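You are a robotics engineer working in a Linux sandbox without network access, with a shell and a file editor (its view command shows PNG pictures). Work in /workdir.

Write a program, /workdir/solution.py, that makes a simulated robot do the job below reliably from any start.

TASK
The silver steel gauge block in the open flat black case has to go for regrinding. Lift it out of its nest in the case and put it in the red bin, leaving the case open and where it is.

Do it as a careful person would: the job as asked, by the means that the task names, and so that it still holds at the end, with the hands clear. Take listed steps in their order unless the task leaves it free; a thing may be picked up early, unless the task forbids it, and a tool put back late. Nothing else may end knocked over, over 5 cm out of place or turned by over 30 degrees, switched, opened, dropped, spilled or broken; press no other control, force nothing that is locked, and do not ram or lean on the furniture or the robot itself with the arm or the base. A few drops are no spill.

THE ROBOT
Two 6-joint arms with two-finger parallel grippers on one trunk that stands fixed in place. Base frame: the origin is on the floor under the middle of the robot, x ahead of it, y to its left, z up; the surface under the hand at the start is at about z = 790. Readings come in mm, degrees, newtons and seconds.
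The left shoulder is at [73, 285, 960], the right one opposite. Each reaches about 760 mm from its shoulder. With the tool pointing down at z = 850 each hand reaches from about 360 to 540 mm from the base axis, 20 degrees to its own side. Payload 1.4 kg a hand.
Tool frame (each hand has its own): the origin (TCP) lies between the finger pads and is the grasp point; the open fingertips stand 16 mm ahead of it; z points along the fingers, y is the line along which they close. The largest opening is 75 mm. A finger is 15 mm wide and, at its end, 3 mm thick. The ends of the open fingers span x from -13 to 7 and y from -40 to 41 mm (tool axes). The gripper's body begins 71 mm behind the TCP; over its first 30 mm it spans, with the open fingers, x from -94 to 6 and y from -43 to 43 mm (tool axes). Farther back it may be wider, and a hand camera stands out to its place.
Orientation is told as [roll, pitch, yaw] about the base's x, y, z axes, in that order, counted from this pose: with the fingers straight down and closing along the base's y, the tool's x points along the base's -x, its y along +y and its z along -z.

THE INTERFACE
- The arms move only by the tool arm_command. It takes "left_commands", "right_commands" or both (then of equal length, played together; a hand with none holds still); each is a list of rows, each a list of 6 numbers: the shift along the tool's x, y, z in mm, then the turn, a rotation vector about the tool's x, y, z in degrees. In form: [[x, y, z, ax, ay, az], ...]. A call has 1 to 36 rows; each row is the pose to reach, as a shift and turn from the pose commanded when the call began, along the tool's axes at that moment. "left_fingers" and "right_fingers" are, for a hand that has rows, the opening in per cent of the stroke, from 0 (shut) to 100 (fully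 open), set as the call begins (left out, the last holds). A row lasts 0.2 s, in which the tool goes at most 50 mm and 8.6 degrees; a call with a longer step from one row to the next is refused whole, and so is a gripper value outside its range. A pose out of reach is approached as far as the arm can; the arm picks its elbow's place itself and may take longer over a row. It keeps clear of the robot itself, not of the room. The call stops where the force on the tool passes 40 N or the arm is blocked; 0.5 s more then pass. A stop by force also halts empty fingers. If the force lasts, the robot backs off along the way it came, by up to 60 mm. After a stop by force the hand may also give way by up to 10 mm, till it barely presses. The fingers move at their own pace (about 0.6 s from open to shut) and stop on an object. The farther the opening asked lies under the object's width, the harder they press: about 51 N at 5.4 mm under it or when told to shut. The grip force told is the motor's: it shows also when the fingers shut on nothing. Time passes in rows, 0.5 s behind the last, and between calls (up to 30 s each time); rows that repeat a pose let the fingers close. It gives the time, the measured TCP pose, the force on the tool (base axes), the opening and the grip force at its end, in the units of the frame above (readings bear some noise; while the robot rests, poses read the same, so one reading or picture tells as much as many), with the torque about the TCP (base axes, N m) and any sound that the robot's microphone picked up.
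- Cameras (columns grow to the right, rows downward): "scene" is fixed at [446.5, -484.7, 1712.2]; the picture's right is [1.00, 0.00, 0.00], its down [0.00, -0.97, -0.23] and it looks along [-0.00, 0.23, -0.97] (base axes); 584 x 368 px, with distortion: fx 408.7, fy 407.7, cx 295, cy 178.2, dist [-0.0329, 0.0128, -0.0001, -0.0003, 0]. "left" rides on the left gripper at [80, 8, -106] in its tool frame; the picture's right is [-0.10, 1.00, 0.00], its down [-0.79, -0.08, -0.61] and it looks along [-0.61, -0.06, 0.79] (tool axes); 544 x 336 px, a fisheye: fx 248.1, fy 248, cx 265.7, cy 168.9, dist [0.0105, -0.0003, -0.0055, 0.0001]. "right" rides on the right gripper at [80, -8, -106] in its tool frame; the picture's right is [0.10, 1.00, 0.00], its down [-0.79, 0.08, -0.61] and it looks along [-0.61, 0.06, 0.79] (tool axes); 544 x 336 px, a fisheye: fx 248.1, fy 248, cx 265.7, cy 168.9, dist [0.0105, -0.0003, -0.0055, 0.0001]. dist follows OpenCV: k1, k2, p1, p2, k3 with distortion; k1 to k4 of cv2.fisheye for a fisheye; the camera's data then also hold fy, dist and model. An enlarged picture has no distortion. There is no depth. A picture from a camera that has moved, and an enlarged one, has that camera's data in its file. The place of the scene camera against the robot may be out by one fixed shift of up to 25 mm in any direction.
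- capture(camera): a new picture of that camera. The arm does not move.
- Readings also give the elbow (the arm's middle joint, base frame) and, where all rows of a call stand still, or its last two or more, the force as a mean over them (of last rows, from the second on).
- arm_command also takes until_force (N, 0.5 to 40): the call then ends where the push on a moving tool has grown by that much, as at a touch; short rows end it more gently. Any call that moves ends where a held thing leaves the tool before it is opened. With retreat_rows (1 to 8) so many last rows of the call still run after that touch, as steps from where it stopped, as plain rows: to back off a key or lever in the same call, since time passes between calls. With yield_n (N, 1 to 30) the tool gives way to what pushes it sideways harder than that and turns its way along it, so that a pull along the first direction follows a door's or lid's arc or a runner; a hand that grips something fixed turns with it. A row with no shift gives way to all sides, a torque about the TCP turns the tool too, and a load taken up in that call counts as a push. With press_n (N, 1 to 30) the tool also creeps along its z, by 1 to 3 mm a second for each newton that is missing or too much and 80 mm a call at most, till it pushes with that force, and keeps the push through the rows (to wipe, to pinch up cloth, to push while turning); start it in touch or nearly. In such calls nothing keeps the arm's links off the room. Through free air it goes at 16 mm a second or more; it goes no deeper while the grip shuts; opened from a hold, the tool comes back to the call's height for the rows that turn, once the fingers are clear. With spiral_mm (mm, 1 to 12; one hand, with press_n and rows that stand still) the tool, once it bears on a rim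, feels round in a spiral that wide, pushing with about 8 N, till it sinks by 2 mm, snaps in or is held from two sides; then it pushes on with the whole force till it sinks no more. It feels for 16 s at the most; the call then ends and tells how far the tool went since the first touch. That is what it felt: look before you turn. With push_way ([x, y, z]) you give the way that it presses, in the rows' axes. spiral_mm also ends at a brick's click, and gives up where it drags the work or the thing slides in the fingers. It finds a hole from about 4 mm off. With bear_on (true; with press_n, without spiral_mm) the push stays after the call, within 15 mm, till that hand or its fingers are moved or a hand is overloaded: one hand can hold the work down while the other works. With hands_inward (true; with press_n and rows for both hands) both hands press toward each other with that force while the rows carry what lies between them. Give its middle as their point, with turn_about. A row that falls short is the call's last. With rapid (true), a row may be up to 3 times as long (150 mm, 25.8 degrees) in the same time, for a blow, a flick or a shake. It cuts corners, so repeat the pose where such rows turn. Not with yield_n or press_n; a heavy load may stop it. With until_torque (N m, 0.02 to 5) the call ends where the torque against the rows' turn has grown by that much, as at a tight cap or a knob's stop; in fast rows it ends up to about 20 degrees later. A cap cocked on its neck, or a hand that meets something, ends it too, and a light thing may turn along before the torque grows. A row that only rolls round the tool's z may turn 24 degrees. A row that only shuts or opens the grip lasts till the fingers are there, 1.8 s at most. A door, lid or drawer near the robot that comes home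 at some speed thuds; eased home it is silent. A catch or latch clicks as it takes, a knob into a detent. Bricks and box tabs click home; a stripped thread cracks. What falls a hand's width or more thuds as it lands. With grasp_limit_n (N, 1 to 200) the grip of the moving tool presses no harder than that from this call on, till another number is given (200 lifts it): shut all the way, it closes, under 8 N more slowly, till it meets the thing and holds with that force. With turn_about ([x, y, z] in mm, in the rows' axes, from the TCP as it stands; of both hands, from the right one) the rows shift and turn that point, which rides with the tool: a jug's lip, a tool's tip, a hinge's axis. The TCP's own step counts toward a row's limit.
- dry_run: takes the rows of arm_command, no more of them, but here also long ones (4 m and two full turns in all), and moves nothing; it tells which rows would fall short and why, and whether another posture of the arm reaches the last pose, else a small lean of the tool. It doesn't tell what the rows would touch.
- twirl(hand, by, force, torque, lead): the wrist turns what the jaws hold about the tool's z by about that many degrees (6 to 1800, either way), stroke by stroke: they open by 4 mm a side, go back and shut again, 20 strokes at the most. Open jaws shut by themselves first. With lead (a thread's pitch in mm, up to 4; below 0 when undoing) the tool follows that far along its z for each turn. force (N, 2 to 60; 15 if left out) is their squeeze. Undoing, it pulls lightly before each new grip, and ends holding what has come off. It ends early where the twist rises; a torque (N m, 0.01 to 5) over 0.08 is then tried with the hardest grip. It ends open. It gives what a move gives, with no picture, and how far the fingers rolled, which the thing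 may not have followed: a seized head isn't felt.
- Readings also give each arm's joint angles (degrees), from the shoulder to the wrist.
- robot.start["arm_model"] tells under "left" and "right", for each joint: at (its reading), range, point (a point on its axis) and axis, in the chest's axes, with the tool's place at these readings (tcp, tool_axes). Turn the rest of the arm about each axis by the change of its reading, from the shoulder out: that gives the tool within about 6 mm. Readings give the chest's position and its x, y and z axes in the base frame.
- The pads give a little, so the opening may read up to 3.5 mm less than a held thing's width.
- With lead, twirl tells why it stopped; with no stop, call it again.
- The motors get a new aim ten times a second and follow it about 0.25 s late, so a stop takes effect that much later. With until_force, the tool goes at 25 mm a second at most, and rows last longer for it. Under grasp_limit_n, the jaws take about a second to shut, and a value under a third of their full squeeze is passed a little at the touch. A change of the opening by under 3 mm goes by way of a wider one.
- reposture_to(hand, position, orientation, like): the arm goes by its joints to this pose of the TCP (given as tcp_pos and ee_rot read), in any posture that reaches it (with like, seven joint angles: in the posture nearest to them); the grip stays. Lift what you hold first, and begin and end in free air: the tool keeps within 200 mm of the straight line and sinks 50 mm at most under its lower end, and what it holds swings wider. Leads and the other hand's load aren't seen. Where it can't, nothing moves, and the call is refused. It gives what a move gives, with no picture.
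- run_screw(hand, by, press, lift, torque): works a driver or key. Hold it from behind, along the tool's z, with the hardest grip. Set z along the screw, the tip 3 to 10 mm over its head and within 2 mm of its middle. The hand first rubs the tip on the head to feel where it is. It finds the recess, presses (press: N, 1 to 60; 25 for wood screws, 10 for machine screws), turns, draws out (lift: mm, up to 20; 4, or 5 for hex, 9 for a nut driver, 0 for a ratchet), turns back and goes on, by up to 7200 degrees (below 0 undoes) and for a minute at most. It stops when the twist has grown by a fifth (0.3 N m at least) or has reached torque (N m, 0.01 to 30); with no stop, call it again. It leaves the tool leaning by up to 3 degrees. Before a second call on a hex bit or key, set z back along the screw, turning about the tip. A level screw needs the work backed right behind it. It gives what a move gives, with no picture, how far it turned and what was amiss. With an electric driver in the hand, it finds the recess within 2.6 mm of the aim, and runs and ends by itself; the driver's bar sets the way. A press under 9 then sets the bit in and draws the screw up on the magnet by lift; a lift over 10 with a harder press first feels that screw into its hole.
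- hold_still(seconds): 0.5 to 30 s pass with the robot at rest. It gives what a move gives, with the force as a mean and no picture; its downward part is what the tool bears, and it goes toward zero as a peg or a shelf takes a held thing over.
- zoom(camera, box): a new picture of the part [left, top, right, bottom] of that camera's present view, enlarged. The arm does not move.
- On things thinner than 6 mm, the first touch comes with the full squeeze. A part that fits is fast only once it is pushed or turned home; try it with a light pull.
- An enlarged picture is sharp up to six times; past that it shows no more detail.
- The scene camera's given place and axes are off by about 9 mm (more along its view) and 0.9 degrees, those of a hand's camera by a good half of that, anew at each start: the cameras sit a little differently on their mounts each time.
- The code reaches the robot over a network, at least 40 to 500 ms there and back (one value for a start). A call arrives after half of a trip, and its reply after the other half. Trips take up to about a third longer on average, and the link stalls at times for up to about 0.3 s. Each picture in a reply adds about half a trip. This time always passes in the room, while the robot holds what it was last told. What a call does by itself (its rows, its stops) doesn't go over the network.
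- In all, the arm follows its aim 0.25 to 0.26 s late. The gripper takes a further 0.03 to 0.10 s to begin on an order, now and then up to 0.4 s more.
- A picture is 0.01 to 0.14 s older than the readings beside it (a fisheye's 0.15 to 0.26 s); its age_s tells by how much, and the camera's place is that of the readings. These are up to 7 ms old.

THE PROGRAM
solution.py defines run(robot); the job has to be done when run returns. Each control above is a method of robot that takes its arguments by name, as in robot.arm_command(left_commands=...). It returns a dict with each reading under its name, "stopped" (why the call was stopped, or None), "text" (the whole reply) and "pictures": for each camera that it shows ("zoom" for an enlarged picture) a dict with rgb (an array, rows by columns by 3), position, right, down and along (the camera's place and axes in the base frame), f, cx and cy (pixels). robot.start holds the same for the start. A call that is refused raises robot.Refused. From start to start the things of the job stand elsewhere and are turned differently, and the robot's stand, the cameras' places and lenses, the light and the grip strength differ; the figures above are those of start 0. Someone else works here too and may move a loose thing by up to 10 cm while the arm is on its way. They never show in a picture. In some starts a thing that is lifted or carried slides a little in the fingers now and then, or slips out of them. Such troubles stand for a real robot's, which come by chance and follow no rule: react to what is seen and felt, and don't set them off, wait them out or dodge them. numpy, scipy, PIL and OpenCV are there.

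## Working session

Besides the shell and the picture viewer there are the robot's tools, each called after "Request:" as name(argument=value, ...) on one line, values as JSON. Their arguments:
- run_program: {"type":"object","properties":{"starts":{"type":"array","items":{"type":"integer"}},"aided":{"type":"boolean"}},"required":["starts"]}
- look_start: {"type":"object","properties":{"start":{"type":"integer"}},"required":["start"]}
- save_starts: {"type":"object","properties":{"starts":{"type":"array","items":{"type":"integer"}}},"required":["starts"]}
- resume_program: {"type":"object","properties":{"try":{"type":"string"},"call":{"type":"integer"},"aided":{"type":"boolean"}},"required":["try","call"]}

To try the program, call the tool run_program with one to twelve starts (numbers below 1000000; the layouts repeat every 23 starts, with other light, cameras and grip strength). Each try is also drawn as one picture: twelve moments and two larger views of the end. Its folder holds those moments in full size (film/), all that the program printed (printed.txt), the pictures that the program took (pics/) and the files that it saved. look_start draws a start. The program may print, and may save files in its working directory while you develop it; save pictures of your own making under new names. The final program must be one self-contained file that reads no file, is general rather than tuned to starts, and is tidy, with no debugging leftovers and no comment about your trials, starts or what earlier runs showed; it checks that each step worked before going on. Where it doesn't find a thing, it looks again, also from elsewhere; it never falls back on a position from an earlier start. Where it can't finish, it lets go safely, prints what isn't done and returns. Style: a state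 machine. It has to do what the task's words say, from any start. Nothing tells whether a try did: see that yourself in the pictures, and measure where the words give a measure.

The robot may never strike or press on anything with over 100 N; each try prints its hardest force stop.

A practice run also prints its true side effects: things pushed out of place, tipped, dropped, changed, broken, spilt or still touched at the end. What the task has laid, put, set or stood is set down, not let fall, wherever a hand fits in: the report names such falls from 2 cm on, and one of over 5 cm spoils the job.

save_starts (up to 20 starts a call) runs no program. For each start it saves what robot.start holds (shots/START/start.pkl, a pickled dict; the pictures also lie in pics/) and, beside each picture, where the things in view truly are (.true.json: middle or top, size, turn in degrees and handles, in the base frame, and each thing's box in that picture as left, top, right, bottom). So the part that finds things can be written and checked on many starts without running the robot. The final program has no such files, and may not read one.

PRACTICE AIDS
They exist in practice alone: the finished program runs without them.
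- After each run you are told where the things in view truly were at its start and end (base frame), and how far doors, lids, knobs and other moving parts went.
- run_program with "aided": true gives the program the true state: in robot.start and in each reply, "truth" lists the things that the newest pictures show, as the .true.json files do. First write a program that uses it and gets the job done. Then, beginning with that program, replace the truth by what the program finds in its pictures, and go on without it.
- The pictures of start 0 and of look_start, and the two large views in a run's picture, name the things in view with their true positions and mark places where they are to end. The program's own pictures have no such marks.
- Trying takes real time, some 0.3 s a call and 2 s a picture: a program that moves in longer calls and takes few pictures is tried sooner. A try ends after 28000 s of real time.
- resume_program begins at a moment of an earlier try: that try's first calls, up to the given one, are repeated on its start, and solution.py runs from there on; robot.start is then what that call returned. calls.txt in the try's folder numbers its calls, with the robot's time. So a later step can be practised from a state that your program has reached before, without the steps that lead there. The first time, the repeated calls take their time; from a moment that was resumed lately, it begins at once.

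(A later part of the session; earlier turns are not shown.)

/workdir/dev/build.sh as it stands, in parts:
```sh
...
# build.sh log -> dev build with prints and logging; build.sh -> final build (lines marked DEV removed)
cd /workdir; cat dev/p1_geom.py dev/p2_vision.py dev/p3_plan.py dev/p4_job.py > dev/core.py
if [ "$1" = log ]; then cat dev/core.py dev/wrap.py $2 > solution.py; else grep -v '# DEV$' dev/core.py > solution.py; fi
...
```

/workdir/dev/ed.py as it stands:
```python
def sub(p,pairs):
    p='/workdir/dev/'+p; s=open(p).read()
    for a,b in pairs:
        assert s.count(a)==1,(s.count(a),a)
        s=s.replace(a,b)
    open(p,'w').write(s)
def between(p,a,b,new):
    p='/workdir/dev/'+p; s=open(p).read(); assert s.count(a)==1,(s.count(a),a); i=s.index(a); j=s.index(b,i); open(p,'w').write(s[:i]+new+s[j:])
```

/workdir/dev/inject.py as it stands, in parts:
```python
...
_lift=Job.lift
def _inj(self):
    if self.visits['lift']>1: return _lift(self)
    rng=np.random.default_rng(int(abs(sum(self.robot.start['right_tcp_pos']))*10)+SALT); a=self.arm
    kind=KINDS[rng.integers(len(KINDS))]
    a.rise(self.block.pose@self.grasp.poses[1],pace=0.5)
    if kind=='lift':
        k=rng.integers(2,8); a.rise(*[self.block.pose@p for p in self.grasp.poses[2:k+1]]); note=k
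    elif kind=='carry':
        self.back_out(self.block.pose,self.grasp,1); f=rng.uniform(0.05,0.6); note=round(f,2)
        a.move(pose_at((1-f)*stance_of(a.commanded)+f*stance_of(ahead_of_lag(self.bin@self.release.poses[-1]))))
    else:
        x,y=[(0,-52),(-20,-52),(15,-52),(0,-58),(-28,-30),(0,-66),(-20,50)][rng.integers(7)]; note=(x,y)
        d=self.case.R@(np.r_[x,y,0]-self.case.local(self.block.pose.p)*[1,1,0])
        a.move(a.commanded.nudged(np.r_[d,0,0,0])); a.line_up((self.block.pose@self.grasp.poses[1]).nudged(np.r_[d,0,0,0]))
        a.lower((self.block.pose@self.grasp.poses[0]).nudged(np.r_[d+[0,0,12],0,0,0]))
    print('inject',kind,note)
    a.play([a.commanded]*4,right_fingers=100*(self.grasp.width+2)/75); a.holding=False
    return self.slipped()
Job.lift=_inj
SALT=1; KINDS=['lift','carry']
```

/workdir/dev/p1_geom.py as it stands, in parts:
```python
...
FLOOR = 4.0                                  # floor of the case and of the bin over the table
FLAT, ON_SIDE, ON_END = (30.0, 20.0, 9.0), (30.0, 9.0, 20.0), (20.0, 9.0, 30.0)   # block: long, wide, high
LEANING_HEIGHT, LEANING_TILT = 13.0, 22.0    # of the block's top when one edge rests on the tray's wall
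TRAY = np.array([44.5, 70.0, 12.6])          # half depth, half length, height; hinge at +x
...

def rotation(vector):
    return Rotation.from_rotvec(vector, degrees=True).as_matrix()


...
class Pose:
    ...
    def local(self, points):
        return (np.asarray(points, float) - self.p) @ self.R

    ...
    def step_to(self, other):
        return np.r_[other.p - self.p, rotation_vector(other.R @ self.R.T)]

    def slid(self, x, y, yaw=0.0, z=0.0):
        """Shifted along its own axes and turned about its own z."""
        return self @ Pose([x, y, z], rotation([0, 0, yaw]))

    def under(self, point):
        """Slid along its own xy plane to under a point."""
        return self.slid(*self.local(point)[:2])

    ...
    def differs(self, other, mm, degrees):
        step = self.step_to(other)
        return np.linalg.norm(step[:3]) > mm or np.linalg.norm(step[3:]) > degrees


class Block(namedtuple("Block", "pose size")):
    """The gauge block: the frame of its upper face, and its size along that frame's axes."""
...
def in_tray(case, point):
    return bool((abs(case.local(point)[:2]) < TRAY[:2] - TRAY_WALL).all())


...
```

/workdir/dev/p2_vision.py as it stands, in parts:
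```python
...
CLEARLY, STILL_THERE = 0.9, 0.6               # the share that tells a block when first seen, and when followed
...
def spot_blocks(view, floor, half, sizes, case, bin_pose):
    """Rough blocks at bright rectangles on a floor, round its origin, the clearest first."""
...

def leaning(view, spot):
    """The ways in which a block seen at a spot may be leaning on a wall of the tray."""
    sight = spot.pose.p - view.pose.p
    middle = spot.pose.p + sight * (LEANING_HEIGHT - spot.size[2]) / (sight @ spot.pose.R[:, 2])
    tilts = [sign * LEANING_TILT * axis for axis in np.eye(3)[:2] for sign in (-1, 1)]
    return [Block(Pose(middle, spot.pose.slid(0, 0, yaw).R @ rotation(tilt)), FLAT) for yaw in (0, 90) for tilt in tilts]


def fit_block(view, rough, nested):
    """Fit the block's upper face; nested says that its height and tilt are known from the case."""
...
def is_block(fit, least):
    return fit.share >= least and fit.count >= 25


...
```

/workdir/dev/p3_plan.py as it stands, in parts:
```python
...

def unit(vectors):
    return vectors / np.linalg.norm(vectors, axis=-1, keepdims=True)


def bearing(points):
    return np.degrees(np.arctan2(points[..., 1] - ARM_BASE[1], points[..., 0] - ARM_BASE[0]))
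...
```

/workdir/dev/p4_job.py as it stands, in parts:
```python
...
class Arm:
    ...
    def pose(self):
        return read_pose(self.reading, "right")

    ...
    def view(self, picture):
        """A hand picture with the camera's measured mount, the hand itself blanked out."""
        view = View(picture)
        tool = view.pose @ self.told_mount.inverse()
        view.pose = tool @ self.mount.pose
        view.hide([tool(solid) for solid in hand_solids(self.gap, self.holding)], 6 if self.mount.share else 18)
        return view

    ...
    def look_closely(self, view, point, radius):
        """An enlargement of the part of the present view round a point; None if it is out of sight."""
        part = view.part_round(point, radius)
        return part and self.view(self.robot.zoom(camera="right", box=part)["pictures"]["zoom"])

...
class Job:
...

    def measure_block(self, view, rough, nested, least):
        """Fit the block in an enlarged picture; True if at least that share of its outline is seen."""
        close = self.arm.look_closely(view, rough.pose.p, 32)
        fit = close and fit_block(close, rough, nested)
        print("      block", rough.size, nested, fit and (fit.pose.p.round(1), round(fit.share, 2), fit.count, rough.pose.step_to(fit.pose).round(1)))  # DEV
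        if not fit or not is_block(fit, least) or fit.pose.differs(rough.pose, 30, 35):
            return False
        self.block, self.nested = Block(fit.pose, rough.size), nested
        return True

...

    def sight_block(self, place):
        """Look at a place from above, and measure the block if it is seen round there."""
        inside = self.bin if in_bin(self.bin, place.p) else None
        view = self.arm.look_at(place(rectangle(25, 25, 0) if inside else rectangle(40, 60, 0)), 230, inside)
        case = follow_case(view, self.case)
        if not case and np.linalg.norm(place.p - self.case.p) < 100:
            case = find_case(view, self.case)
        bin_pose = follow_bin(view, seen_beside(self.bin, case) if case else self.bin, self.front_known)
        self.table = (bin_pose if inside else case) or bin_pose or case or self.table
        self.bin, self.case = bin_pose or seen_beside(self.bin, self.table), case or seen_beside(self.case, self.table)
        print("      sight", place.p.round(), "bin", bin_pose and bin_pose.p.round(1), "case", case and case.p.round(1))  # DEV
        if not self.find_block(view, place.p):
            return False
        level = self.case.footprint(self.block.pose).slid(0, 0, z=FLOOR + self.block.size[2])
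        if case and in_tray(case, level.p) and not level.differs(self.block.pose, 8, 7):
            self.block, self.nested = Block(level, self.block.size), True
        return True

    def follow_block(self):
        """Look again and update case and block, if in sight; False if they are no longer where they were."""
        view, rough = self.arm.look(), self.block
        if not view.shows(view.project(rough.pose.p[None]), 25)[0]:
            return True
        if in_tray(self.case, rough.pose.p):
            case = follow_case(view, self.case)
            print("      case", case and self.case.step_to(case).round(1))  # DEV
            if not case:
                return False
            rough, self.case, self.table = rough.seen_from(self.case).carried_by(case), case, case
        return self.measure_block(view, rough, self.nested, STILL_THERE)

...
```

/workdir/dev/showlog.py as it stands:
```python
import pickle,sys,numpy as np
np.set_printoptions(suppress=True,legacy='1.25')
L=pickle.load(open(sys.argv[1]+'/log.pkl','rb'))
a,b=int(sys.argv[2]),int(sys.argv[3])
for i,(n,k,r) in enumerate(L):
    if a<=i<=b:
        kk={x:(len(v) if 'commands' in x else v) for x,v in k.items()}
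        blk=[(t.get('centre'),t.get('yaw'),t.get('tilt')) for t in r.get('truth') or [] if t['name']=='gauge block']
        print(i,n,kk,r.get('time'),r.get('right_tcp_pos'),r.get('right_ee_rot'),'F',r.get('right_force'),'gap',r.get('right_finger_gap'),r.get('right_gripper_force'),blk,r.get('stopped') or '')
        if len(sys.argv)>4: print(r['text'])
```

Request:
run_program(starts=[100,101,102,103,104,105,106,107,108,109,110,111])

```text
start 100: the program ran to its end; ended at 83 s after 58 calls; force stops 0; side effects: none; picture: runs/024_start100/film.png
truly, at the start (base frame, mm): gauge block middle [550.0, -118.0, 798.0], turned -90.0 degrees; rework bin top [490.0, -344.0, 794.0], turned -50.0 degrees; rework bin middle [490.0, -344.0, 852.0], turned -50.0 degrees; gauge case middle [550.0, -80.0, 796.0], turned -90.0 degrees; gauge case lid middle [612.0, -80.0, 846.0], turned to 110.0 degrees (shut 0.0, open 110.0); bit case middle [647.0, -79.0, 813.0], turned -86.0 degrees; bit case lid middle [651.0, -79.0, 805.0], turned to -0.0 degrees (shut 0.0, open 110.0); fuse pack middle [687.0, -72.0, 799.0], turned -88.0 degrees
truly, at the end (base frame, mm): gauge block middle [492.0, -344.0, 798.0], turned -51.0 degrees; rework bin top [490.0, -344.0, 794.0], turned -50.0 degrees; rework bin middle [490.0, -344.0, 852.0], turned -50.0 degrees; gauge case middle [550.0, -80.0, 796.0], turned -90.0 degrees; gauge case lid middle [612.0, -80.0, 846.0], turned to 110.0 degrees (shut 0.0, open 110.0)
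truly, parts that move: gauge case lid turns from 0 (shut) to 110 (open) degrees: 110 at the start, 110 to 110 on the way, 110 at the end; bit case lid turns from 0 (shut) to 110 (open) degrees: -0 at the start, -0 to -0 on the way, -0 at the end
clear_left_arm survey calibrate view_bin view_case view_block plan approach grip lift enter_bin set_down check_case rest report
done: the gauge block lies in the red bin, and the case is open in its place

start 101: the program ran to its end; ended at 82 s after 53 calls; force stops 0; side effects: none; picture: runs/024_start101/film.png
truly, at the start (base frame, mm): gauge block middle [600.0, -118.0, 798.0], turned -90.0 degrees; rework bin top [558.0, -457.0, 794.0], turned 171.0 degrees; rework bin middle [558.0, -457.0, 852.0], turned 171.0 degrees; gauge case middle [600.0, -80.0, 796.0], turned -90.0 degrees; gauge case lid middle [662.0, -80.0, 846.0], turned to 110.0 degrees (shut 0.0, open 110.0)
truly, at the end (base frame, mm): gauge block middle [568.0, -442.0, 798.0], turned 173.0 degrees; rework bin top [558.0, -457.0, 794.0], turned 171.0 degrees; rework bin middle [558.0, -457.0, 852.0], turned 171.0 degrees; gauge case middle [600.0, -80.0, 796.0], turned -90.0 degrees
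truly, parts that move: gauge case lid turns from 0 (shut) to 110 (open) degrees: 110 at the start, 110 to 110 on the way, 110 at the end; bit case lid turns from 0 (shut) to 110 (open) degrees: -0 at the start, -0 to -0 on the way, -0 at the end
clear_left_arm survey calibrate view_bin view_case view_block plan approach grip lift enter_bin set_down check_case rest report
done: the gauge block lies in the red bin, and the case is open in its place

start 102: the program ran to its end; ended at 83 s after 51 calls; force stops 0; side effects: none; picture: runs/024_start102/film.png
truly, at the start (base frame, mm): gauge block middle [550.0, -118.0, 798.0], turned -90.0 degrees; rework bin top [456.0, -418.0, 794.0], turned 146.0 degrees; rework bin middle [456.0, -418.0, 852.0], turned 146.0 degrees; gauge case middle [550.0, -80.0, 796.0], turned -90.0 degrees; gauge case lid middle [612.0, -80.0, 846.0], turned to 110.0 degrees (shut 0.0, open 110.0); bit case middle [647.0, -79.0, 813.0], turned -86.0 degrees; bit case lid middle [651.0, -79.0, 805.0], turned to -0.0 degrees (shut 0.0, open 110.0)
truly, at the end (base frame, mm): gauge block middle [461.0, -405.0, 798.0], turned 146.0 degrees; rework bin top [456.0, -418.0, 794.0], turned 146.0 degrees; rework bin middle [456.0, -418.0, 852.0], turned 146.0 degrees; gauge case middle [550.0, -80.0, 796.0], turned -90.0 degrees; gauge case lid middle [612.0, -80.0, 846.0], turned to 110.0 degrees (shut 0.0, open 110.0)
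truly, parts that move: gauge case lid turns from 0 (shut) to 110 (open) degrees: 110 at the start, 110 to 110 on the way, 110 at the end; bit case lid turns from 0 (shut) to 110 (open) degrees: -0 at the start, -0 to -0 on the way, -0 at the end
clear_left_arm survey calibrate view_bin view_case view_block plan approach grip lift enter_bin set_down check_case rest report
done: the gauge block lies in the red bin, and the case is open in its place

start 103: the program ran to its end; ended at 159 s after 133 calls; force stops 0; side effects: none; picture: runs/024_start103/film.png
truly, at the start (base frame, mm): gauge block middle [600.0, -118.0, 798.0], turned -90.0 degrees; rework bin top [507.0, -313.0, 794.0], turned 132.0 degrees; rework bin middle [507.0, -313.0, 852.0], turned 132.0 degrees; gauge case middle [600.0, -80.0, 796.0], turned -90.0 degrees; gauge case lid middle [662.0, -80.0, 846.0], turned to 110.0 degrees (shut 0.0, open 110.0)
truly, at the end (base frame, mm): gauge block middle [496.0, -328.0, 798.0], turned -50.0 degrees; rework bin top [507.0, -313.0, 794.0], turned 132.0 degrees; rework bin middle [507.0, -313.0, 852.0], turned 132.0 degrees
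truly, parts that move: gauge case lid turns from 0 (shut) to 110 (open) degrees: 110 at the start, 110 to 110 on the way, 110 at the end; bit case lid turns from 0 (shut) to 110 (open) degrees: -0 at the start, -0 to -0 on the way, -0 at the end
clear_left_arm survey calibrate view_bin view_case view_block plan approach view_block plan approach grip lift verify view_block plan approach grip lift verify view_block plan approach grip lift enter_bin set_down check_case rest report
the block has slipped out of the fingers
the block has slipped out of the fingers
done: the gauge block lies in the red bin, and the case is open in its place

start 104: the program ran to its end; ended at 85 s after 63 calls; force stops 0; side effects: none; picture: runs/024_start104/film.png
truly, at the start (base frame, mm): gauge block middle [550.0, -118.0, 798.0], turned -90.0 degrees; rework bin top [567.0, -323.0, 794.0], turned 136.0 degrees; rework bin middle [567.0, -323.0, 852.0], turned 136.0 degrees; gauge case middle [550.0, -80.0, 796.0], turned -90.0 degrees; gauge case lid middle [612.0, -80.0, 846.0], turned to 110.0 degrees (shut 0.0, open 110.0); bit case middle [647.0, -79.0, 813.0], turned -86.0 degrees; bit case lid middle [651.0, -79.0, 805.0], turned to -0.0 degrees (shut 0.0, open 110.0)
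truly, at the end (base frame, mm): gauge block middle [616.0, -274.0, 798.0], turned -44.0 degrees; rework bin top [567.0, -323.0, 794.0], turned 136.0 degrees; rework bin middle [567.0, -323.0, 852.0], turned 136.0 degrees; gauge case middle [550.0, -80.0, 796.0], turned -90.0 degrees; gauge case lid middle [612.0, -80.0, 846.0], turned to 110.0 degrees (shut 0.0, open 110.0)
truly, parts that move: gauge case lid turns from 0 (shut) to 110 (open) degrees: 110 at the start, 110 to 110 on the way, 110 at the end; bit case lid turns from 0 (shut) to 110 (open) degrees: -0 at the start, -0 to -0 on the way, -0 at the end
clear_left_arm survey calibrate view_bin view_case view_block plan approach grip lift enter_bin set_down verify check_case rest report
done: the gauge block lies in the red bin, and the case is open in its place

start 105: the program ran to its end; ended at 110 s after 80 calls; force stops 0; side effects: none; picture: runs/024_start105/film.png
truly, at the start (base frame, mm): gauge block middle [550.0, -118.0, 798.0], turned -90.0 degrees; rework bin top [462.0, -440.0, 794.0], turned 133.0 degrees; rework bin middle [462.0, -440.0, 852.0], turned 133.0 degrees; gauge case middle [550.0, -80.0, 796.0], turned -90.0 degrees; gauge case lid middle [612.0, -80.0, 846.0], turned to 110.0 degrees (shut 0.0, open 110.0); bit case middle [647.0, -79.0, 813.0], turned -86.0 degrees; bit case lid middle [651.0, -79.0, 805.0], turned to -0.0 degrees (shut 0.0, open 110.0)
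truly, at the end (base frame, mm): gauge block middle [444.0, -460.0, 804.0], turned 43.0 degrees; rework bin top [462.0, -440.0, 794.0], turned 133.0 degrees; rework bin middle [462.0, -440.0, 852.0], turned 133.0 degrees; gauge case middle [562.0, -86.0, 796.0], turned -83.0 degrees; gauge case lid middle [622.0, -78.0, 846.0], turned to 109.1 degrees (shut 0.0, open 110.0)
truly, parts that move: gauge case lid turns from 0 (shut) to 110 (open) degrees: 110 at the start, 109.1 to 110 on the way, 109.1 at the end; bit case lid turns from 0 (shut) to 110 (open) degrees: -0 at the start, -0 to -0 on the way, -0 at the end
clear_left_arm survey calibrate view_bin view_case view_block plan approach grip lift verify view_block plan approach grip lift enter_bin set_down check_case rest report
the block has slipped out of the fingers
done: the gauge block lies in the red bin, and the case is open in its place

start 106: the program ran to its end; ended at 77 s after 57 calls; force stops 0; side effects: none; picture: runs/024_start106/film.png
truly, at the start (base frame, mm): gauge block middle [550.0, -168.0, 798.0], turned -90.0 degrees; rework bin top [509.0, -370.0, 794.0], turned 10.0 degrees; rework bin middle [509.0, -370.0, 852.0], turned 10.0 degrees; gauge case middle [550.0, -130.0, 796.0], turned -90.0 degrees; gauge case lid middle [612.0, -130.0, 846.0], turned to 110.0 degrees (shut 0.0, open 110.0); bit case middle [647.0, -129.0, 813.0], turned -86.0 degrees; bit case lid middle [651.0, -129.0, 805.0], turned to -0.0 degrees (shut 0.0, open 110.0)
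truly, at the end (base frame, mm): gauge block middle [512.0, -373.0, 798.0], turned 10.0 degrees; rework bin top [509.0, -370.0, 794.0], turned 10.0 degrees; rework bin middle [509.0, -370.0, 852.0], turned 10.0 degrees; gauge case middle [550.0, -129.0, 796.0], turned -90.0 degrees; gauge case lid middle [612.0, -129.0, 846.0], turned to 110.0 degrees (shut 0.0, open 110.0); bit case middle [647.0, -129.0, 813.0], turned -86.0 degrees
truly, parts that move: gauge case lid turns from 0 (shut) to 110 (open) degrees: 110 at the start, 110 to 110 on the way, 110 at the end; bit case lid turns from 0 (shut) to 110 (open) degrees: -0 at the start, -0 to -0 on the way, -0 at the end
clear_left_arm survey calibrate view_bin view_case view_block plan approach grip lift enter_bin set_down check_case rest report
done: the gauge block lies in the red bin, and the case is open in its place

start 107: the program ran to its end; ended at 94 s after 72 calls; force stops 0; side effects: none; picture: runs/024_start107/film.png
truly, at the start (base frame, mm): gauge block middle [600.0, -118.0, 798.0], turned -90.0 degrees; rework bin top [544.0, -383.0, 794.0], turned -153.0 degrees; rework bin middle [544.0, -383.0, 852.0], turned -153.0 degrees; gauge case middle [600.0, -80.0, 796.0], turned -90.0 degrees; gauge case lid middle [662.0, -80.0, 846.0], turned to 110.0 degrees (shut 0.0, open 110.0); bit case middle [697.0, -79.0, 813.0], turned -86.0 degrees
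truly, at the end (base frame, mm): gauge block middle [549.0, -380.0, 798.0], turned -152.0 degrees; rework bin top [544.0, -383.0, 794.0], turned -153.0 degrees; rework bin middle [544.0, -383.0, 852.0], turned -153.0 degrees; gauge case middle [600.0, -80.0, 796.0], turned -90.0 degrees
truly, parts that move: gauge case lid turns from 0 (shut) to 110 (open) degrees: 110 at the start, 110 to 110 on the way, 110 at the end; bit case lid turns from 0 (shut) to 110 (open) degrees: -0 at the start, -0 to -0 on the way, -0 at the end
clear_left_arm survey calibrate view_bin view_case view_block plan approach view_block plan approach grip lift enter_bin set_down check_case rest report
done: the gauge block lies in the red bin, and the case is open in its place

start 108: the program ran to its end; ended at 60 s after 53 calls; force stops 0; side effects: none; picture: runs/024_start108/film.png
truly, at the start (base frame, mm): gauge block middle [600.0, -168.0, 798.0], turned -90.0 degrees; rework bin top [511.0, -361.0, 794.0], turned -104.0 degrees; rework bin middle [511.0, -361.0, 852.0], turned -104.0 degrees; gauge case middle [600.0, -130.0, 796.0], turned -90.0 degrees; gauge case lid middle [662.0, -130.0, 846.0], turned to 110.0 degrees (shut 0.0, open 110.0); bit case middle [697.0, -129.0, 813.0], turned -86.0 degrees
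truly, at the end (base frame, mm): gauge block middle [503.0, -360.0, 798.0], turned -104.0 degrees; rework bin top [511.0, -361.0, 794.0], turned -104.0 degrees; rework bin middle [511.0, -361.0, 852.0], turned -104.0 degrees; gauge case middle [600.0, -130.0, 796.0], turned -90.0 degrees; gauge case lid middle [662.0, -130.0, 846.0], turned to 110.0 degrees (shut 0.0, open 110.0)
truly, parts that move: gauge case lid turns from 0 (shut) to 110 (open) degrees: 110 at the start, 110 to 110 on the way, 110 at the end; bit case lid turns from 0 (shut) to 110 (open) degrees: -0 at the start, -0 to -0 on the way, -0 at the end
clear_left_arm survey calibrate view_bin view_case view_block plan approach grip lift enter_bin set_down check_case rest report
done: the gauge block lies in the red bin, and the case is open in its place

start 109: the program ran to its end; ended at 78 s after 56 calls; force stops 0; side effects: none; picture: runs/024_start109/film.png
truly, at the start (base frame, mm): gauge block middle [550.0, -118.0, 798.0], turned -90.0 degrees; rework bin top [485.0, -335.0, 794.0], turned 67.0 degrees; rework bin middle [485.0, -335.0, 852.0], turned 67.0 degrees; gauge case middle [550.0, -80.0, 796.0], turned -90.0 degrees; gauge case lid middle [612.0, -80.0, 846.0], turned to 110.0 degrees (shut 0.0, open 110.0); bit case middle [647.0, -79.0, 813.0], turned -86.0 degrees; bit case lid middle [651.0, -79.0, 805.0], turned to -0.0 degrees (shut 0.0, open 110.0); fuse pack middle [687.0, -72.0, 799.0], turned -88.0 degrees
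truly, at the end (base frame, mm): gauge block middle [546.0, -359.0, 798.0], turned -113.0 degrees; rework bin top [485.0, -335.0, 794.0], turned 67.0 degrees; rework bin middle [485.0, -335.0, 852.0], turned 67.0 degrees; gauge case middle [550.0, -80.0, 796.0], turned -90.0 degrees; gauge case lid middle [612.0, -80.0, 846.0], turned to 110.0 degrees (shut 0.0, open 110.0)
truly, parts that move: gauge case lid turns from 0 (shut) to 110 (open) degrees: 110 at the start, 110 to 110 on the way, 110 at the end; bit case lid turns from 0 (shut) to 110 (open) degrees: -0 at the start, -0 to -0 on the way, -0 at the end
clear_left_arm survey calibrate view_bin view_case view_block plan approach grip lift enter_bin set_down check_case rest report
done: the gauge block lies in the red bin, and the case is open in its place

start 110: the program ran to its end; ended at 66 s after 53 calls; force stops 0; side effects: none; picture: runs/024_start110/film.png
truly, at the start (base frame, mm): gauge block middle [650.0, -118.0, 798.0], turned -90.0 degrees; rework bin top [556.0, -403.0, 794.0], turned -61.0 degrees; rework bin middle [556.0, -403.0, 852.0], turned -61.0 degrees; gauge case middle [650.0, -80.0, 796.0], turned -90.0 degrees
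truly, at the end (base frame, mm): gauge block middle [548.0, -413.0, 798.0], turned -61.0 degrees; rework bin top [556.0, -403.0, 794.0], turned -61.0 degrees; rework bin middle [556.0, -403.0, 852.0], turned -61.0 degrees
truly, parts that move: gauge case lid turns from 0 (shut) to 110 (open) degrees: 110 at the start, 110 to 110 on the way, 110 at the end; bit case lid turns from 0 (shut) to 110 (open) degrees: -0 at the start, -0 to -0 on the way, -0 at the end
clear_left_arm survey calibrate view_bin view_case view_block plan approach grip lift enter_bin set_down check_case rest report
done: the gauge block lies in the red bin, and the case is open in its place

start 111: the program ran to its end; ended at 86 s after 56 calls; force stops 0; side effects: none; picture: runs/024_start111/film.png
truly, at the start (base frame, mm): gauge block middle [600.0, -118.0, 798.0], turned -90.0 degrees; rework bin top [511.0, -300.0, 794.0], turned -41.0 degrees; rework bin middle [511.0, -300.0, 852.0], turned -41.0 degrees; gauge case middle [600.0, -80.0, 796.0], turned -90.0 degrees; gauge case lid middle [662.0, -80.0, 846.0], turned to 110.0 degrees (shut 0.0, open 110.0)
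truly, at the end (base frame, mm): gauge block middle [509.0, -302.0, 798.0], turned -41.0 degrees; rework bin top [511.0, -300.0, 794.0], turned -41.0 degrees; rework bin middle [511.0, -300.0, 852.0], turned -41.0 degrees; gauge case middle [600.0, -80.0, 796.0], turned -90.0 degrees
truly, parts that move: gauge case lid turns from 0 (shut) to 110 (open) degrees: 110 at the start, 110 to 110 on the way, 110 at the end; bit case lid turns from 0 (shut) to 110 (open) degrees: -0 at the start, -0 to -0 on the way, -0 at the end
clear_left_arm survey calibrate view_bin view_case view_block plan approach grip lift enter_bin set_down check_case rest report
done: the gauge block lies in the red bin, and the case is open in its place
```

```bash
cd /workdir && cat runs/024_start105/log.txt | cut -c1-200 | sed -n '/ grip/,$p'; echo ------; cat runs/024_start103/log.txt | cut -c1-200 | sed -n '/ grip/,$p'; python3 dev/showlog.py runs/024_start105 26 70 | cut -c1-180 | grep -v -e zoom -e capture
```

```text
  31.3 s  grip
      near [-8.1  1.2 -4.9]
      at [-1.7  0.7 -1.7 -0.2 -0.2 -0.1] [-1.3, 0.2, 0.3]
      gap 18.9 20.0
  36.7 s  lift
      risen [ 2.3  0.1  3.2  0.2 -0.3  0. ]
      CALL 33 stopped in row 8 (right hand): the held thing left the tool; the commanded pose is now the measured one [] [542.2, -111.5, 978.7] 0.0
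the block has slipped out of the fingers
  41.3 s  verify
      scene blocks [((20.0, 9.0, 30.0), array([  67., -117.,   34.]), 0.33, 15), ((30.0, 9.0, 20.0), array([  66., -116.,   24.]), 0.38, 24), ((30.0, 20.0, 9.0), array([  54., -120.,   13.]), 0.24, 20
  48.5 s  view_block
      sight [ 557. -106.  795.] bin [ 479.7 -456.3  785.6] case [575.7 -77.6 793.3]
      block (30.0, 9.0, 20.0) False (array([ 591.3, -124.4,  823.5]), 1.0, 64, array([-1.7, -0.8,  5.7,  0.5,  0.6, -9.4]))
  54.2 s  plan
      grasp 22 5.6 20 [ 586. -126.  820.   42.    0.   -1.]
      release 12 22.0 [ 455. -467.  825.   -1.   -8.  -63.]
  54.2 s  approach
      scene change 0
      scene change 0
      case [-9.5  3.9  2.8  1.   0.  -2.3]
      block (30.0, 9.0, 20.0) True (array([ 588.7, -121.4,  820.1]), 0.89, 57, array([8.3, 0. , 0.5, 0. , 0. , 2.4]))
      case [-0.1 -0.7  1.5 -0.4  0.9  1.3]
      block (30.0, 9.0, 20.0) True (array([ 584.5, -122.5,  821.4]), 0.83, 53, array([-5.5, -1.1, -0.2,  0. ,  0. , -1. ]))
  68.4 s  grip
      near [-9.1 -0.2 -2. ]
      at [ 0.2 -0.8  0.4 -0.3  0.  -0.1] [0.2, 0.4, 0.0]
      gap 8.1 9.0
  73.8 s  lift
      risen [ 2.4  1.2  1.7  0.3 -0.4  0.1]
  78.0 s  enter_bin
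      bin [-0.6  6.3  1.4  0.9 -0.1 -0. ] off [ 6.   0.  16.2 -0.4 -2.3  0.1]
      bin [-3.4  3.3 -0.8  0.   1.  -0.1] off [ 0.9 -0.6  3.7 -0.4 -0.6  0.3]
      bin [-1.4  1.8 -1.3  0.1  0.4 -0.2] off [ 1.5 -1.9  6.3 -0.1 -1.1  0.3]
  87.5 s  set_down
      at [ 0.9  0.  -0.  -0.2 -0.3  0.3] [-2.8, 0.8, -0.4]
      block (30.0, 9.0, 20.0) False (array([ 443. , -468.1,  815.9]), 1.0, 64, array([-0.2,  0.4,  2.1,  0.1, -2. , -6. ]))
  99.6 s  check_case
      case [ 4.8 -0.5 -3.5 -0.7  0.7  0.7]
 105.5 s  rest
 109.3 s  report
done: the gauge block lies in the red bin, and the case is open in its place
------
  47.1 s  grip
      near [-2.6  0.2 -3.2]
      at [-1.6 -2.8 -2.3 -0.3  0.5 -0.2] [-2.1, -1.3, -1.1]
      gap 18.7 20.0
  53.4 s  lift
      risen [ 3.   2.2  3.4  0.4 -0.9  0.3]
      CALL 53 stopped in row 1 (right hand): the held thing left the tool; the commanded pose is now the measured one [] [586.9, -85.9, 842.4] 0.0
the block has slipped out of the fingers
  55.7 s  verify
      scene blocks [((20.0, 9.0, 30.0), array([ -43., -117.,   34.]), 0.43, 20), ((20.0, 9.0, 30.0), array([  39., -118.,   34.]), 0.39, 18), ((20.0, 9.0, 30.0), array([ -18., -118.,   34.]), 0.43, 20
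  65.1 s  view_block
      sight [592. -86. 791.] bin [ 524.4 -311.2  787. ] case [608.2 -70.8 790.6]
      block (30.0, 20.0, 9.0) False (array([590.5, -79.6, 807.9]), 1.0, 82, array([-2.9, -1.3,  5.1, -0. ,  0.8,  3.3]))
  70.8 s  plan
      grasp 7 9.0 38 [587. -79. 811.  29. -15.  26.]
      release 9 21.5 [ 503. -321.  819.   -4.   -7.  -46.]
  70.8 s  approach
      scene change 0
      case [-1.9 -4.9  0.6 -0.4  1.7 -0.6]
      block (30.0, 20.0, 9.0) True (array([591.7, -83.5, 804.4]), 0.8, 66, array([ 2.6,  0.6,  0.6,  0. , -0. ,  0.1]))
      scene change 0
      case [-1.3 -0.5  0.   0.1 -0.1  0.1]
      block (30.0, 20.0, 9.0) True (array([589.6, -83.8, 804.9]), 0.98, 80, array([-0.7,  0.3,  0.5,  0. , -0. ,  0.1]))
      case [-1.   0.5  0.2 -0.  -0.2 -0.1]
      block (30.0, 20.0, 9.0) True (array([587.9, -83.4, 805.5]), 1.0, 82, array([-0.6, -0.2,  0.3, -0. , -0.3,  0.2]))
  83.9 s  grip
      near [-5.7  1.2 -3.9]
      at [-0.7 -0.5 -1.6 -0.1 -0.2 -0.2] [1.6, 0.7, 1.2]
      gap 18.7 20.0
  88.8 s  lift
      risen [ 2.1  0.3  0.5  0.2 -0.2  0. ]
      CALL 82 stopped in row 1 (right hand): the held thing left the tool; the commanded pose is now the measured one [] [585.6, -82.7, 838.6] 0.0
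the block has slipped out of the fingers
  91.3 s  verify
      scene blocks [((20.0, 9.0, 30.0), array([ -44., -117.,   34.]), 0.43, 20), ((20.0, 9.0, 30.0), array([  39., -117.,   34.]), 0.43, 20), ((20.0, 9.0, 30.0), array([ -18., -117.,   34.]), 0.48, 22
 100.8 s  view_block
      sight [591. -83. 791.] bin [ 524.4 -310.1  786.6] case [608.9 -66.  790.5]
      block (30.0, 20.0, 9.0) False (array([593.4, -76.2, 807.3]), 1.0, 82, array([-2.6, -1.2,  4.3,  0.2,  0. ,  2.5]))
 106.7 s  plan
      grasp 7 9.0 38 [590. -76. 811.  31. -10.  16.]
      release 9 21.5 [ 503. -321.  819.   -4.   -7.  -46.]
 106.7 s  approach
      scene change 0
      case [-0.  -5.5  1.1 -0.1  0.8 -0.4]
      block (30.0, 20.0, 9.0) True (array([595.4, -80. , 805. ]), 0.99, 81, array([ 1.8,  1.6,  0.7,  0. , -0. ,  0.1]))
      scene change 0
      case [-1.5 -0.5  0.1 -0.1 -0.1  0. ]
      block (30.0, 20.0, 9.0) True (array([593.1, -80.7, 805.8]), 1.0, 82, array([-0.8, -0.2,  0.7,  0. , -0.2,  0. ]))
      case [-1.7  0.5 -0.1  0.1 -0.1 -0. ]
      block (30.0, 20.0, 9.0) True (array([590.8, -80.5, 805.8]), 1.0, 82, array([-0.5, -0.3,  0.1, -0. , -0.3, -0. ]))
 120.6 s  grip
      near [-1.8  0.8 -2.1]
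      at [-1.9 -1.2 -1.7 -0.2  0.4 -0.2] [1.0, 0.6, 0.0]
      gap 18.7 20.0
 126.5 s  lift
      risen [ 2.1  0.9 -0.   0.2 -0.5  0.2]
 130.5 s  enter_bin
      bin [ 1.8 -2.5 -0.3 -0.4 -0.2  0. ] off [ 4.9  1.9 15.5 -0.1 -2.3 -0.2]
      bin [-4.4 -1.8 -0.8  0.1  0.4 -0.3] off [ 0.2  0.8  4.7  0.  -0.9 -0.1]
      bin [-2.1  0.6 -0.7 -0.   0.4 -0.2] off [-0.8  1.1  3.6 -0.  -0.6  0. ]
 138.8 s  set_down
      at [-1.4 -0.1 -0.5  0.1  0.1 -0.1] [2.0, 0.5, 0.6]
      block (20.0, 9.0, 30.0) False (array([ 486.9, -340.5,  822.3]), 0.48, 22, array([ 2.1,  1. ,  0.1,  0.2,  0.2, -0.4]))
      block (30.0, 20.0, 9.0) False (array([ 498.3, -328.4,  802.5]), 1.0, 82, array([-0.1, -1.8,  1.3,  0.6, -0.7,  5.3]))
 150.6 s  check_case
      case [ 4.1  7.2 -0.3  0.5 -0.5  0.5]
 154.8 s  rest
 158.6 s  report
done: the gauge block lies in the red bin, and the case is open in its place
28 arm_command {'right_commands': 6} 33.6 [547.6, -107.8, 818.6] [2.6, -33.7, -4.1] F [-0.4, -0.6, 3.1] gap 33.2 0.1 [] 
29 arm_command {'right_commands': 3} 34.9 [547.8, -108.0, 819.1] [2.7, -33.7, -4.1] F [-1.3, 0.2, 0.3] gap 33.2 0.0 [] 
31 arm_command {'right_commands': 4, 'right_fingers': 0.0} 36.7 [547.8, -107.7, 819.1] [2.6, -33.8, -4.1] F [-3.2, -1.2, -0.3] gap 18.9 51.9 [] 
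32 arm_command {'right_commands': 6} 38.6 [546.9, -108.0, 844.5] [2.8, -34.2, -4.2] F [-0.1, -0.5, -2.1] gap 18.9 51.5 [] 
33 arm_command {'right_commands': 8} 41.3 [542.2, -111.5, 978.7] [3.2, -34.9, -4.5] F [-0.5, -0.2, 1.0] gap 0.0 36.8 [] stopped in row 8 (right hand): the held thing left the tool;
34 arm_command {'right_commands': 23} 46.6 [234.9, -443.8, 1024.6] [-0.2, -1.9, -39.4] F [-1.9, 2.9, -2.8] gap 0.0 37.6 [] 
35 arm_command {'right_commands': 4, 'right_fingers': 100.0} 48.5 [235.0, -443.8, 1024.4] [-0.2, -1.6, -39.3] F [-1.6, 0.4, -1.0] gap 74.5 0.1 [] 
38 arm_command {'right_commands': 18} 54.2 [505.1, -134.0, 992.0] [0.1, -17.2, 20.3] F [-8.6, -3.9, -3.8] gap 74.5 0.1 [] 
42 arm_command {'right_commands': 4, 'right_fingers': 26.888262229883612} 60.1 [505.4, -133.3, 991.5] [0.1, -17.1, 20.4] F [3.7, 0.4, 1.0] gap 20.5 0.1 [] 
43 arm_command {'right_commands': 9} 62.5 [581.8, -126.1, 983.2] [-0.5, -42.4, 19.7] F [5.5, 2.1, 1.2] gap 20.5 0.1 [] 
45 arm_command {'right_commands': 5} 64.4 [580.2, -126.2, 939.5] [-0.5, -42.3, 19.8] F [0.7, 1.0, 2.1] gap 20.5 0.1 [] 
48 arm_command {'right_commands': 4} 66.2 [582.8, -125.2, 896.5] [-0.5, -42.4, 19.7] F [-0.4, 1.1, 1.7] gap 20.5 0.0 [] 
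52 arm_command {'right_commands': 4} 68.4 [583.4, -123.5, 855.4] [0.3, -42.5, 19.4] F [0.8, 0.3, 2.2] gap 20.5 0.0 [] 
55 arm_command {'right_commands': 6} 70.7 [578.9, -124.2, 822.9] [1.0, -40.9, 19.3] F [-0.7, 1.0, 1.1] gap 20.5 0.0 [] 
56 arm_command {'right_commands': 3} 72.0 [578.9, -123.7, 823.6] [1.0, -41.0, 19.4] F [0.2, 0.4, 0.0] gap 20.5 0.1 [] 
58 arm_command {'right_commands': 4, 'right_fingers': 0.0} 73.8 [579.1, -123.9, 823.7] [1.0, -41.0, 19.4] F [-0.2, -0.1, 0.2] gap 8.1 52.2 [] 
59 arm_command {'right_commands': 6} 75.7 [580.4, -123.9, 849.6] [0.8, -41.3, 19.5] F [0.6, -0.2, -3.4] gap 8.1 52.2 [] 
60 arm_command {'right_commands': 8} 78.0 [576.3, -126.9, 981.6] [0.8, -41.3, 19.4] F [0.0, 0.1, -3.0] gap 8.1 51.7 [] 
61 arm_command {'right_commands': 26} 83.8 [456.0, -466.8, 981.3] [-9.1, 1.7, 40.0] F [-4.2, 1.8, -1.4] gap 8.1 51.9 [] 
63 arm_command {'right_commands': 5} 85.8 [451.5, -463.5, 930.0] [-5.9, 3.5, 40.3] F [1.8, -0.9, 1.5] gap 8.1 52.7 [] 
65 arm_command {'right_commands': 4} 87.5 [451.8, -461.1, 891.9] [-3.9, 4.9, 40.3] F [0.1, -1.9, 1.0] gap 8.1 51.6 [] 
67 arm_command {'right_commands': 10} 90.4 [449.0, -455.8, 823.3] [-0.2, 7.7, 40.0] F [-4.1, 1.5, 1.8] gap 8.1 52.1 [] 
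68 arm_command {'right_commands': 3} 91.7 [449.5, -456.3, 823.0] [-0.3, 7.8, 40.0] F [-5.6, 0.9, 3.0] gap 8.1 52.1 [] 
69 arm_command {'right_commands': 3} 92.9 [449.3, -456.7, 824.3] [-0.3, 7.8, 39.9] F [-2.8, 0.8, -0.4] gap 8.1 51.5 [] 
```

```bash
cd /workdir/dev && python3 - <<'E'
from ed import *
between('p4_job.py','    def measure_block(','    def sight_block(','''    def measure_block(self, view, roughs, nested, least):
        """Fit rough blocks at one place in an enlarged picture; take the first with that share of its outline seen."""
        close = self.arm.look_closely(view, roughs[0].pose.p, 32)
        for rough in roughs if close else []:
            fit = fit_block(close, rough, nested)
            print("      block", rough.size, nested, (fit.pose.p.round(1), round(fit.share, 2), fit.count, rough.pose.step_to(fit.pose).round(1)), "in case", self.case.local(fit.pose.p).round(), (100 * self.case.R.T @ fit.pose.R[:, 2]).round())  # DEV
            upright = fit.pose.R[:, 2] @ self.table.R[:, 2] > np.cos(np.radians(1.6 * LEANING_TILT))
            if is_block(fit, least) and upright and not fit.pose.differs(rough.pose, 30, 35):
                self.block, self.nested = Block(fit.pose, rough.size), nested
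                return True
        return False

    def find_block(self, view, point):
        """Spot and measure the block round a point in a hand view, trying the tray first."""
        floor = self.table.under(point).slid(0, 0, z=FLOOR)
        wide = self.arm.look_closely(view, floor.p, 120) or view
        places = same_places(view, spot_blocks(wide, floor, 120, self.sizes, self.case, self.bin))[:3]
        for spots in sorted(places, key=lambda spots: not in_tray(self.case, spots[0].pose.p)):
            if ON_END in self.sizes and abs(max(abs(self.case.local(spots[0].pose.p)[:2]) - TRAY[:2])) < FLAT[0]:
                spots += [rough for spot in spots for rough in leaning(view, spot)]
            if self.measure_block(view, sorted(spots, key=lambda rough: rough.size[2]), False, CLEARLY):
                return True
        return False

''')
sub('p4_job.py',[("self.measure_block(view, rough, self.nested, STILL_THERE)","self.measure_block(view, [rough], self.nested, STILL_THERE)")])
sub('p2_vision.py',[("def leaning(view, spot):",'''def same_places(view, spots):
    """The spots grouped by the thing that they show, in their order."""
    groups = []
    for spot in spots:
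        sight = unit(spot.pose.p - view.pose.p)
        near = [group for group in groups if np.linalg.norm(np.cross(group[0].pose.p - view.pose.p, sight)) < 15]
        if near:
            near[0].append(spot)
        else:
            groups.append([spot])
    return groups


def leaning(view, spot):''')])
sub('p3_plan.py',[('''def unit(vectors):
    return vectors / np.linalg.norm(vectors, axis=-1, keepdims=True)


''','')])
sub('p1_geom.py',[("def rotation(vector):",'''def unit(vectors):
    return vectors / np.linalg.norm(vectors, axis=-1, keepdims=True)


def rotation(vector):''')])
sub('inject.py',[("    else:\n        x,y=[(0,-52),(-20,-52),(15,-52),(0,-58),(-28,-30),(0,-66),(-20,50)][rng.integers(7)]; note=(x,y)",
"    else:\n        P={'wall':[(0,-52),(-20,-52),(15,-52),(0,-58),(-28,-30),(0,-66),(-20,50)],'lean':[(-30,-20),(-36,10),(-50,0),(0,-61),(-10,62),(0,-74),(28,0),(-32,-58),(-33,30)]}[kind]; x,y=P[rng.integers(len(P))]; note=(x,y)"),
("if self.visits['lift']>1: return _lift(self)","if self.visits['lift']>DROPS: return _lift(self)"),
("*10)+SALT)","*10)+SALT+self.visits['lift'])"),
("SALT=1; KINDS=['lift','carry']","SALT=1; DROPS=2; KINDS=['lean']")])
E
cd /workdir && dev/build.sh log dev/inject.py
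```

```text
1454 solution.py
```

Request:
run_program(starts=[59,60,61,62,63,64], aided=true)

```text
start 59: the program ran to its end; ended at 163 s after 125 calls; force stops 0; side effects: none; picture: runs/025_start59/film.png
truly, at the start (base frame, mm): gauge block middle [550.0, -118.0, 798.0], turned -90.0 degrees; rework bin top [462.0, -440.0, 794.0], turned 133.0 degrees; rework bin middle [462.0, -440.0, 852.0], turned 133.0 degrees; gauge case middle [550.0, -80.0, 796.0], turned -90.0 degrees; gauge case lid middle [612.0, -80.0, 846.0], turned to 110.0 degrees (shut 0.0, open 110.0)
truly, at the end (base frame, mm): gauge block middle [448.0, -463.0, 798.0], turned -47.0 degrees; rework bin top [462.0, -440.0, 794.0], turned 133.0 degrees; rework bin middle [462.0, -440.0, 852.0], turned 133.0 degrees; gauge case middle [550.0, -81.0, 796.0], turned -90.0 degrees; gauge case lid middle [612.0, -81.0, 846.0], turned to 110.0 degrees (shut 0.0, open 110.0)
truly, parts that move: gauge case lid turns from 0 (shut) to 110 (open) degrees: 110 at the start, 110 to 110 on the way, 110 at the end; bit case lid turns from 0 (shut) to 110 (open) degrees: -0 at the start, -0 to -0 on the way, -0 at the end
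clear_left_arm survey calibrate view_bin view_case view_block plan approach grip lift verify view_block plan approach grip lift verify view_block plan approach grip lift enter_bin set_down check_case rest report
inject lean (-30, -20)
the block has slipped out of the fingers
inject lean (-33, 30)
the block has slipped out of the fingers
done: the gauge block lies in the red bin, and the case is open in its place

start 60: the program ran to its end; ended at 249 s after 225 calls; force stops 0; side effects: none; picture: runs/025_start60/film.png
truly, at the start (base frame, mm): gauge block middle [550.0, -168.0, 798.0], turned -90.0 degrees; rework bin middle [509.0, -370.0, 852.0], turned 10.0 degrees; gauge case middle [550.0, -130.0, 796.0], turned -90.0 degrees; gauge case lid middle [612.0, -130.0, 846.0], turned to 110.0 degrees (shut 0.0, open 110.0); bit case middle [647.0, -129.0, 813.0], turned -86.0 degrees; bit case lid middle [651.0, -129.0, 805.0], turned to -0.0 degrees (shut 0.0, open 110.0)
truly, at the end (base frame, mm): gauge block middle [550.0, -190.0, 803.0], turned -90.0 degrees; rework bin top [509.0, -370.0, 794.0], turned 10.0 degrees; rework bin middle [509.0, -370.0, 852.0], turned 10.0 degrees; gauge case middle [550.0, -130.0, 796.0], turned -90.0 degrees; gauge case lid middle [612.0, -130.0, 846.0], turned to 110.0 degrees (shut 0.0, open 110.0); bit case middle [647.0, -129.0, 813.0], turned -86.0 degrees
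truly, parts that move: gauge case lid turns from 0 (shut) to 110 (open) degrees: 110 at the start, 110 to 110 on the way, 110 at the end; bit case lid turns from 0 (shut) to 110 (open) degrees: -0 at the start, -0 to -0 on the way, -0 at the end
clear_left_arm survey calibrate view_bin view_case view_block plan approach grip lift verify view_block plan approach view_block plan approach view_block plan approach view_block plan approach view_block plan approach view_block plan approach view_block plan approach view_block plan approach view_block view_block plan approach view_block plan approach view_block view_block plan approach view_block plan approach view_block plan approach view_block put_back rest report
inject lean (0, -61)
the block has slipped out of the fingers
not done: no progress at the step 'plan'

start 61: the program ran to its end; ended at 256 s after 243 calls; force stops 0; side effects: none; picture: runs/025_start61/film.png
truly, at the start (base frame, mm): gauge block middle [600.0, -118.0, 798.0], turned -90.0 degrees; rework bin top [544.0, -383.0, 794.0], turned -153.0 degrees; rework bin middle [544.0, -383.0, 852.0], turned -153.0 degrees; gauge case middle [600.0, -80.0, 796.0], turned -90.0 degrees
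truly, at the end (base frame, mm): gauge block middle [601.0, -157.0, 800.0], turned -89.0 degrees; rework bin top [544.0, -383.0, 794.0], turned -153.0 degrees; rework bin middle [544.0, -383.0, 852.0], turned -153.0 degrees
truly, parts that move: gauge case lid turns from 0 (shut) to 110 (open) degrees: 110 at the start, 110 to 110 on the way, 110 at the end; bit case lid turns from 0 (shut) to 110 (open) degrees: -0 at the start, -0 to -0 on the way, -0 at the end
clear_left_arm survey calibrate view_bin view_case view_block plan approach grip lift verify view_block view_block view_block view_block view_block search view_block view_block view_block view_block view_block view_block view_block view_block view_block view_block view_block search view_block view_block view_block view_block view_block view_block view_block view_block view_block view_block view_block search view_block view_block view_block view_block view_block view_block view_block view_block view_block view_block view_block search view_block put_back rest report
inject lean (0, -74)
the block has slipped out of the fingers
not done: no progress at the step 'view_block'

start 62: the program ran to its end; ended at 201 s after 160 calls; force stops 0; side effects: none; picture: runs/025_start62/film.png
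truly, at the start (base frame, mm): gauge block middle [600.0, -168.0, 798.0], turned -90.0 degrees; rework bin top [511.0, -361.0, 794.0], turned -104.0 degrees; rework bin middle [511.0, -361.0, 852.0], turned -104.0 degrees; gauge case middle [600.0, -130.0, 796.0], turned -90.0 degrees; gauge case lid middle [662.0, -130.0, 846.0], turned to 110.0 degrees (shut 0.0, open 110.0)
truly, at the end (base frame, mm): gauge block middle [503.0, -360.0, 798.0], turned -105.0 degrees; rework bin top [511.0, -361.0, 794.0], turned -104.0 degrees; rework bin middle [511.0, -361.0, 852.0], turned -104.0 degrees; gauge case middle [603.0, -126.0, 796.0], turned -90.0 degrees
truly, parts that move: gauge case lid turns from 0 (shut) to 110 (open) degrees: 110 at the start, 110 to 110 on the way, 110 at the end; bit case lid turns from 0 (shut) to 110 (open) degrees: -0 at the start, -0 to -0 on the way, -0 at the end
clear_left_arm survey calibrate view_bin view_case view_block plan approach grip view_block plan approach grip lift verify view_block plan approach grip lift verify view_block plan approach grip lift enter_bin set_down check_case rest report
inject lean (-36, 10)
the block has slipped out of the fingers
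inject lean (-50, 0)
the block has slipped out of the fingers
done: the gauge block lies in the red bin, and the case is open in its place

start 63: the program ran to its end; ended at 221 s after 200 calls; force stops 0; side effects: none; picture: runs/025_start63/film.png
truly, at the start (base frame, mm): gauge block middle [550.0, -118.0, 798.0], turned -90.0 degrees; rework bin top [485.0, -335.0, 794.0], turned 67.0 degrees; rework bin middle [485.0, -335.0, 852.0], turned 67.0 degrees; gauge case middle [550.0, -80.0, 796.0], turned -90.0 degrees; gauge case lid middle [612.0, -80.0, 846.0], turned to 110.0 degrees (shut 0.0, open 110.0); bit case middle [647.0, -79.0, 813.0], turned -86.0 degrees; bit case lid middle [651.0, -79.0, 805.0], turned to -0.0 degrees (shut 0.0, open 110.0)
truly, at the end (base frame, mm): gauge block middle [551.0, -360.0, 798.0], turned -112.0 degrees; rework bin top [485.0, -335.0, 794.0], turned 67.0 degrees; rework bin middle [485.0, -335.0, 852.0], turned 67.0 degrees; gauge case middle [552.0, -80.0, 796.0], turned -90.0 degrees; gauge case lid middle [614.0, -80.0, 846.0], turned to 110.0 degrees (shut 0.0, open 110.0)
truly, parts that move: gauge case lid turns from 0 (shut) to 110 (open) degrees: 110 at the start, 110 to 110 on the way, 110 at the end; bit case lid turns from 0 (shut) to 110 (open) degrees: -0 at the start, -0 to -0 on the way, -0 at the end
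clear_left_arm survey calibrate view_bin view_case view_block plan approach grip lift verify view_block plan approach grip lift verify view_block view_block view_block view_block view_block search view_block view_block view_block plan approach view_block plan approach grip lift enter_bin set_down verify check_case rest report
inject lean (28, 0)
the block has slipped out of the fingers
inject lean (-33, 30)
the block has slipped out of the fingers
done: the gauge block lies in the red bin, and the case is open in its place

start 64: the program ran to its end; ended at 204 s after 152 calls; force stops 0; side effects: none; picture: runs/025_start64/film.png
truly, at the start (base frame, mm): gauge block middle [650.0, -118.0, 798.0], turned -90.0 degrees; rework bin top [556.0, -403.0, 794.0], turned -61.0 degrees; rework bin middle [556.0, -403.0, 852.0], turned -61.0 degrees
truly, at the end (base frame, mm): gauge block middle [531.0, -422.0, 798.0], turned 119.0 degrees; rework bin top [556.0, -403.0, 794.0], turned -61.0 degrees; rework bin middle [556.0, -403.0, 852.0], turned -61.0 degrees
truly, parts that move: gauge case lid turns from 0 (shut) to 110 (open) degrees: 110 at the start, 110 to 110 on the way, 110 at the end; bit case lid turns from 0 (shut) to 110 (open) degrees: -0 at the start, -0 to -0 on the way, -0 at the end
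clear_left_arm survey calibrate view_bin view_case view_block plan approach view_block plan approach grip lift verify view_block view_block plan approach grip lift verify view_block plan approach grip lift enter_bin set_down check_case rest report
inject lean (28, 0)
the block has slipped out of the fingers
inject lean (0, -74)
the block has slipped out of the fingers
done: the gauge block lies in the red bin, and the case is open in its place
```

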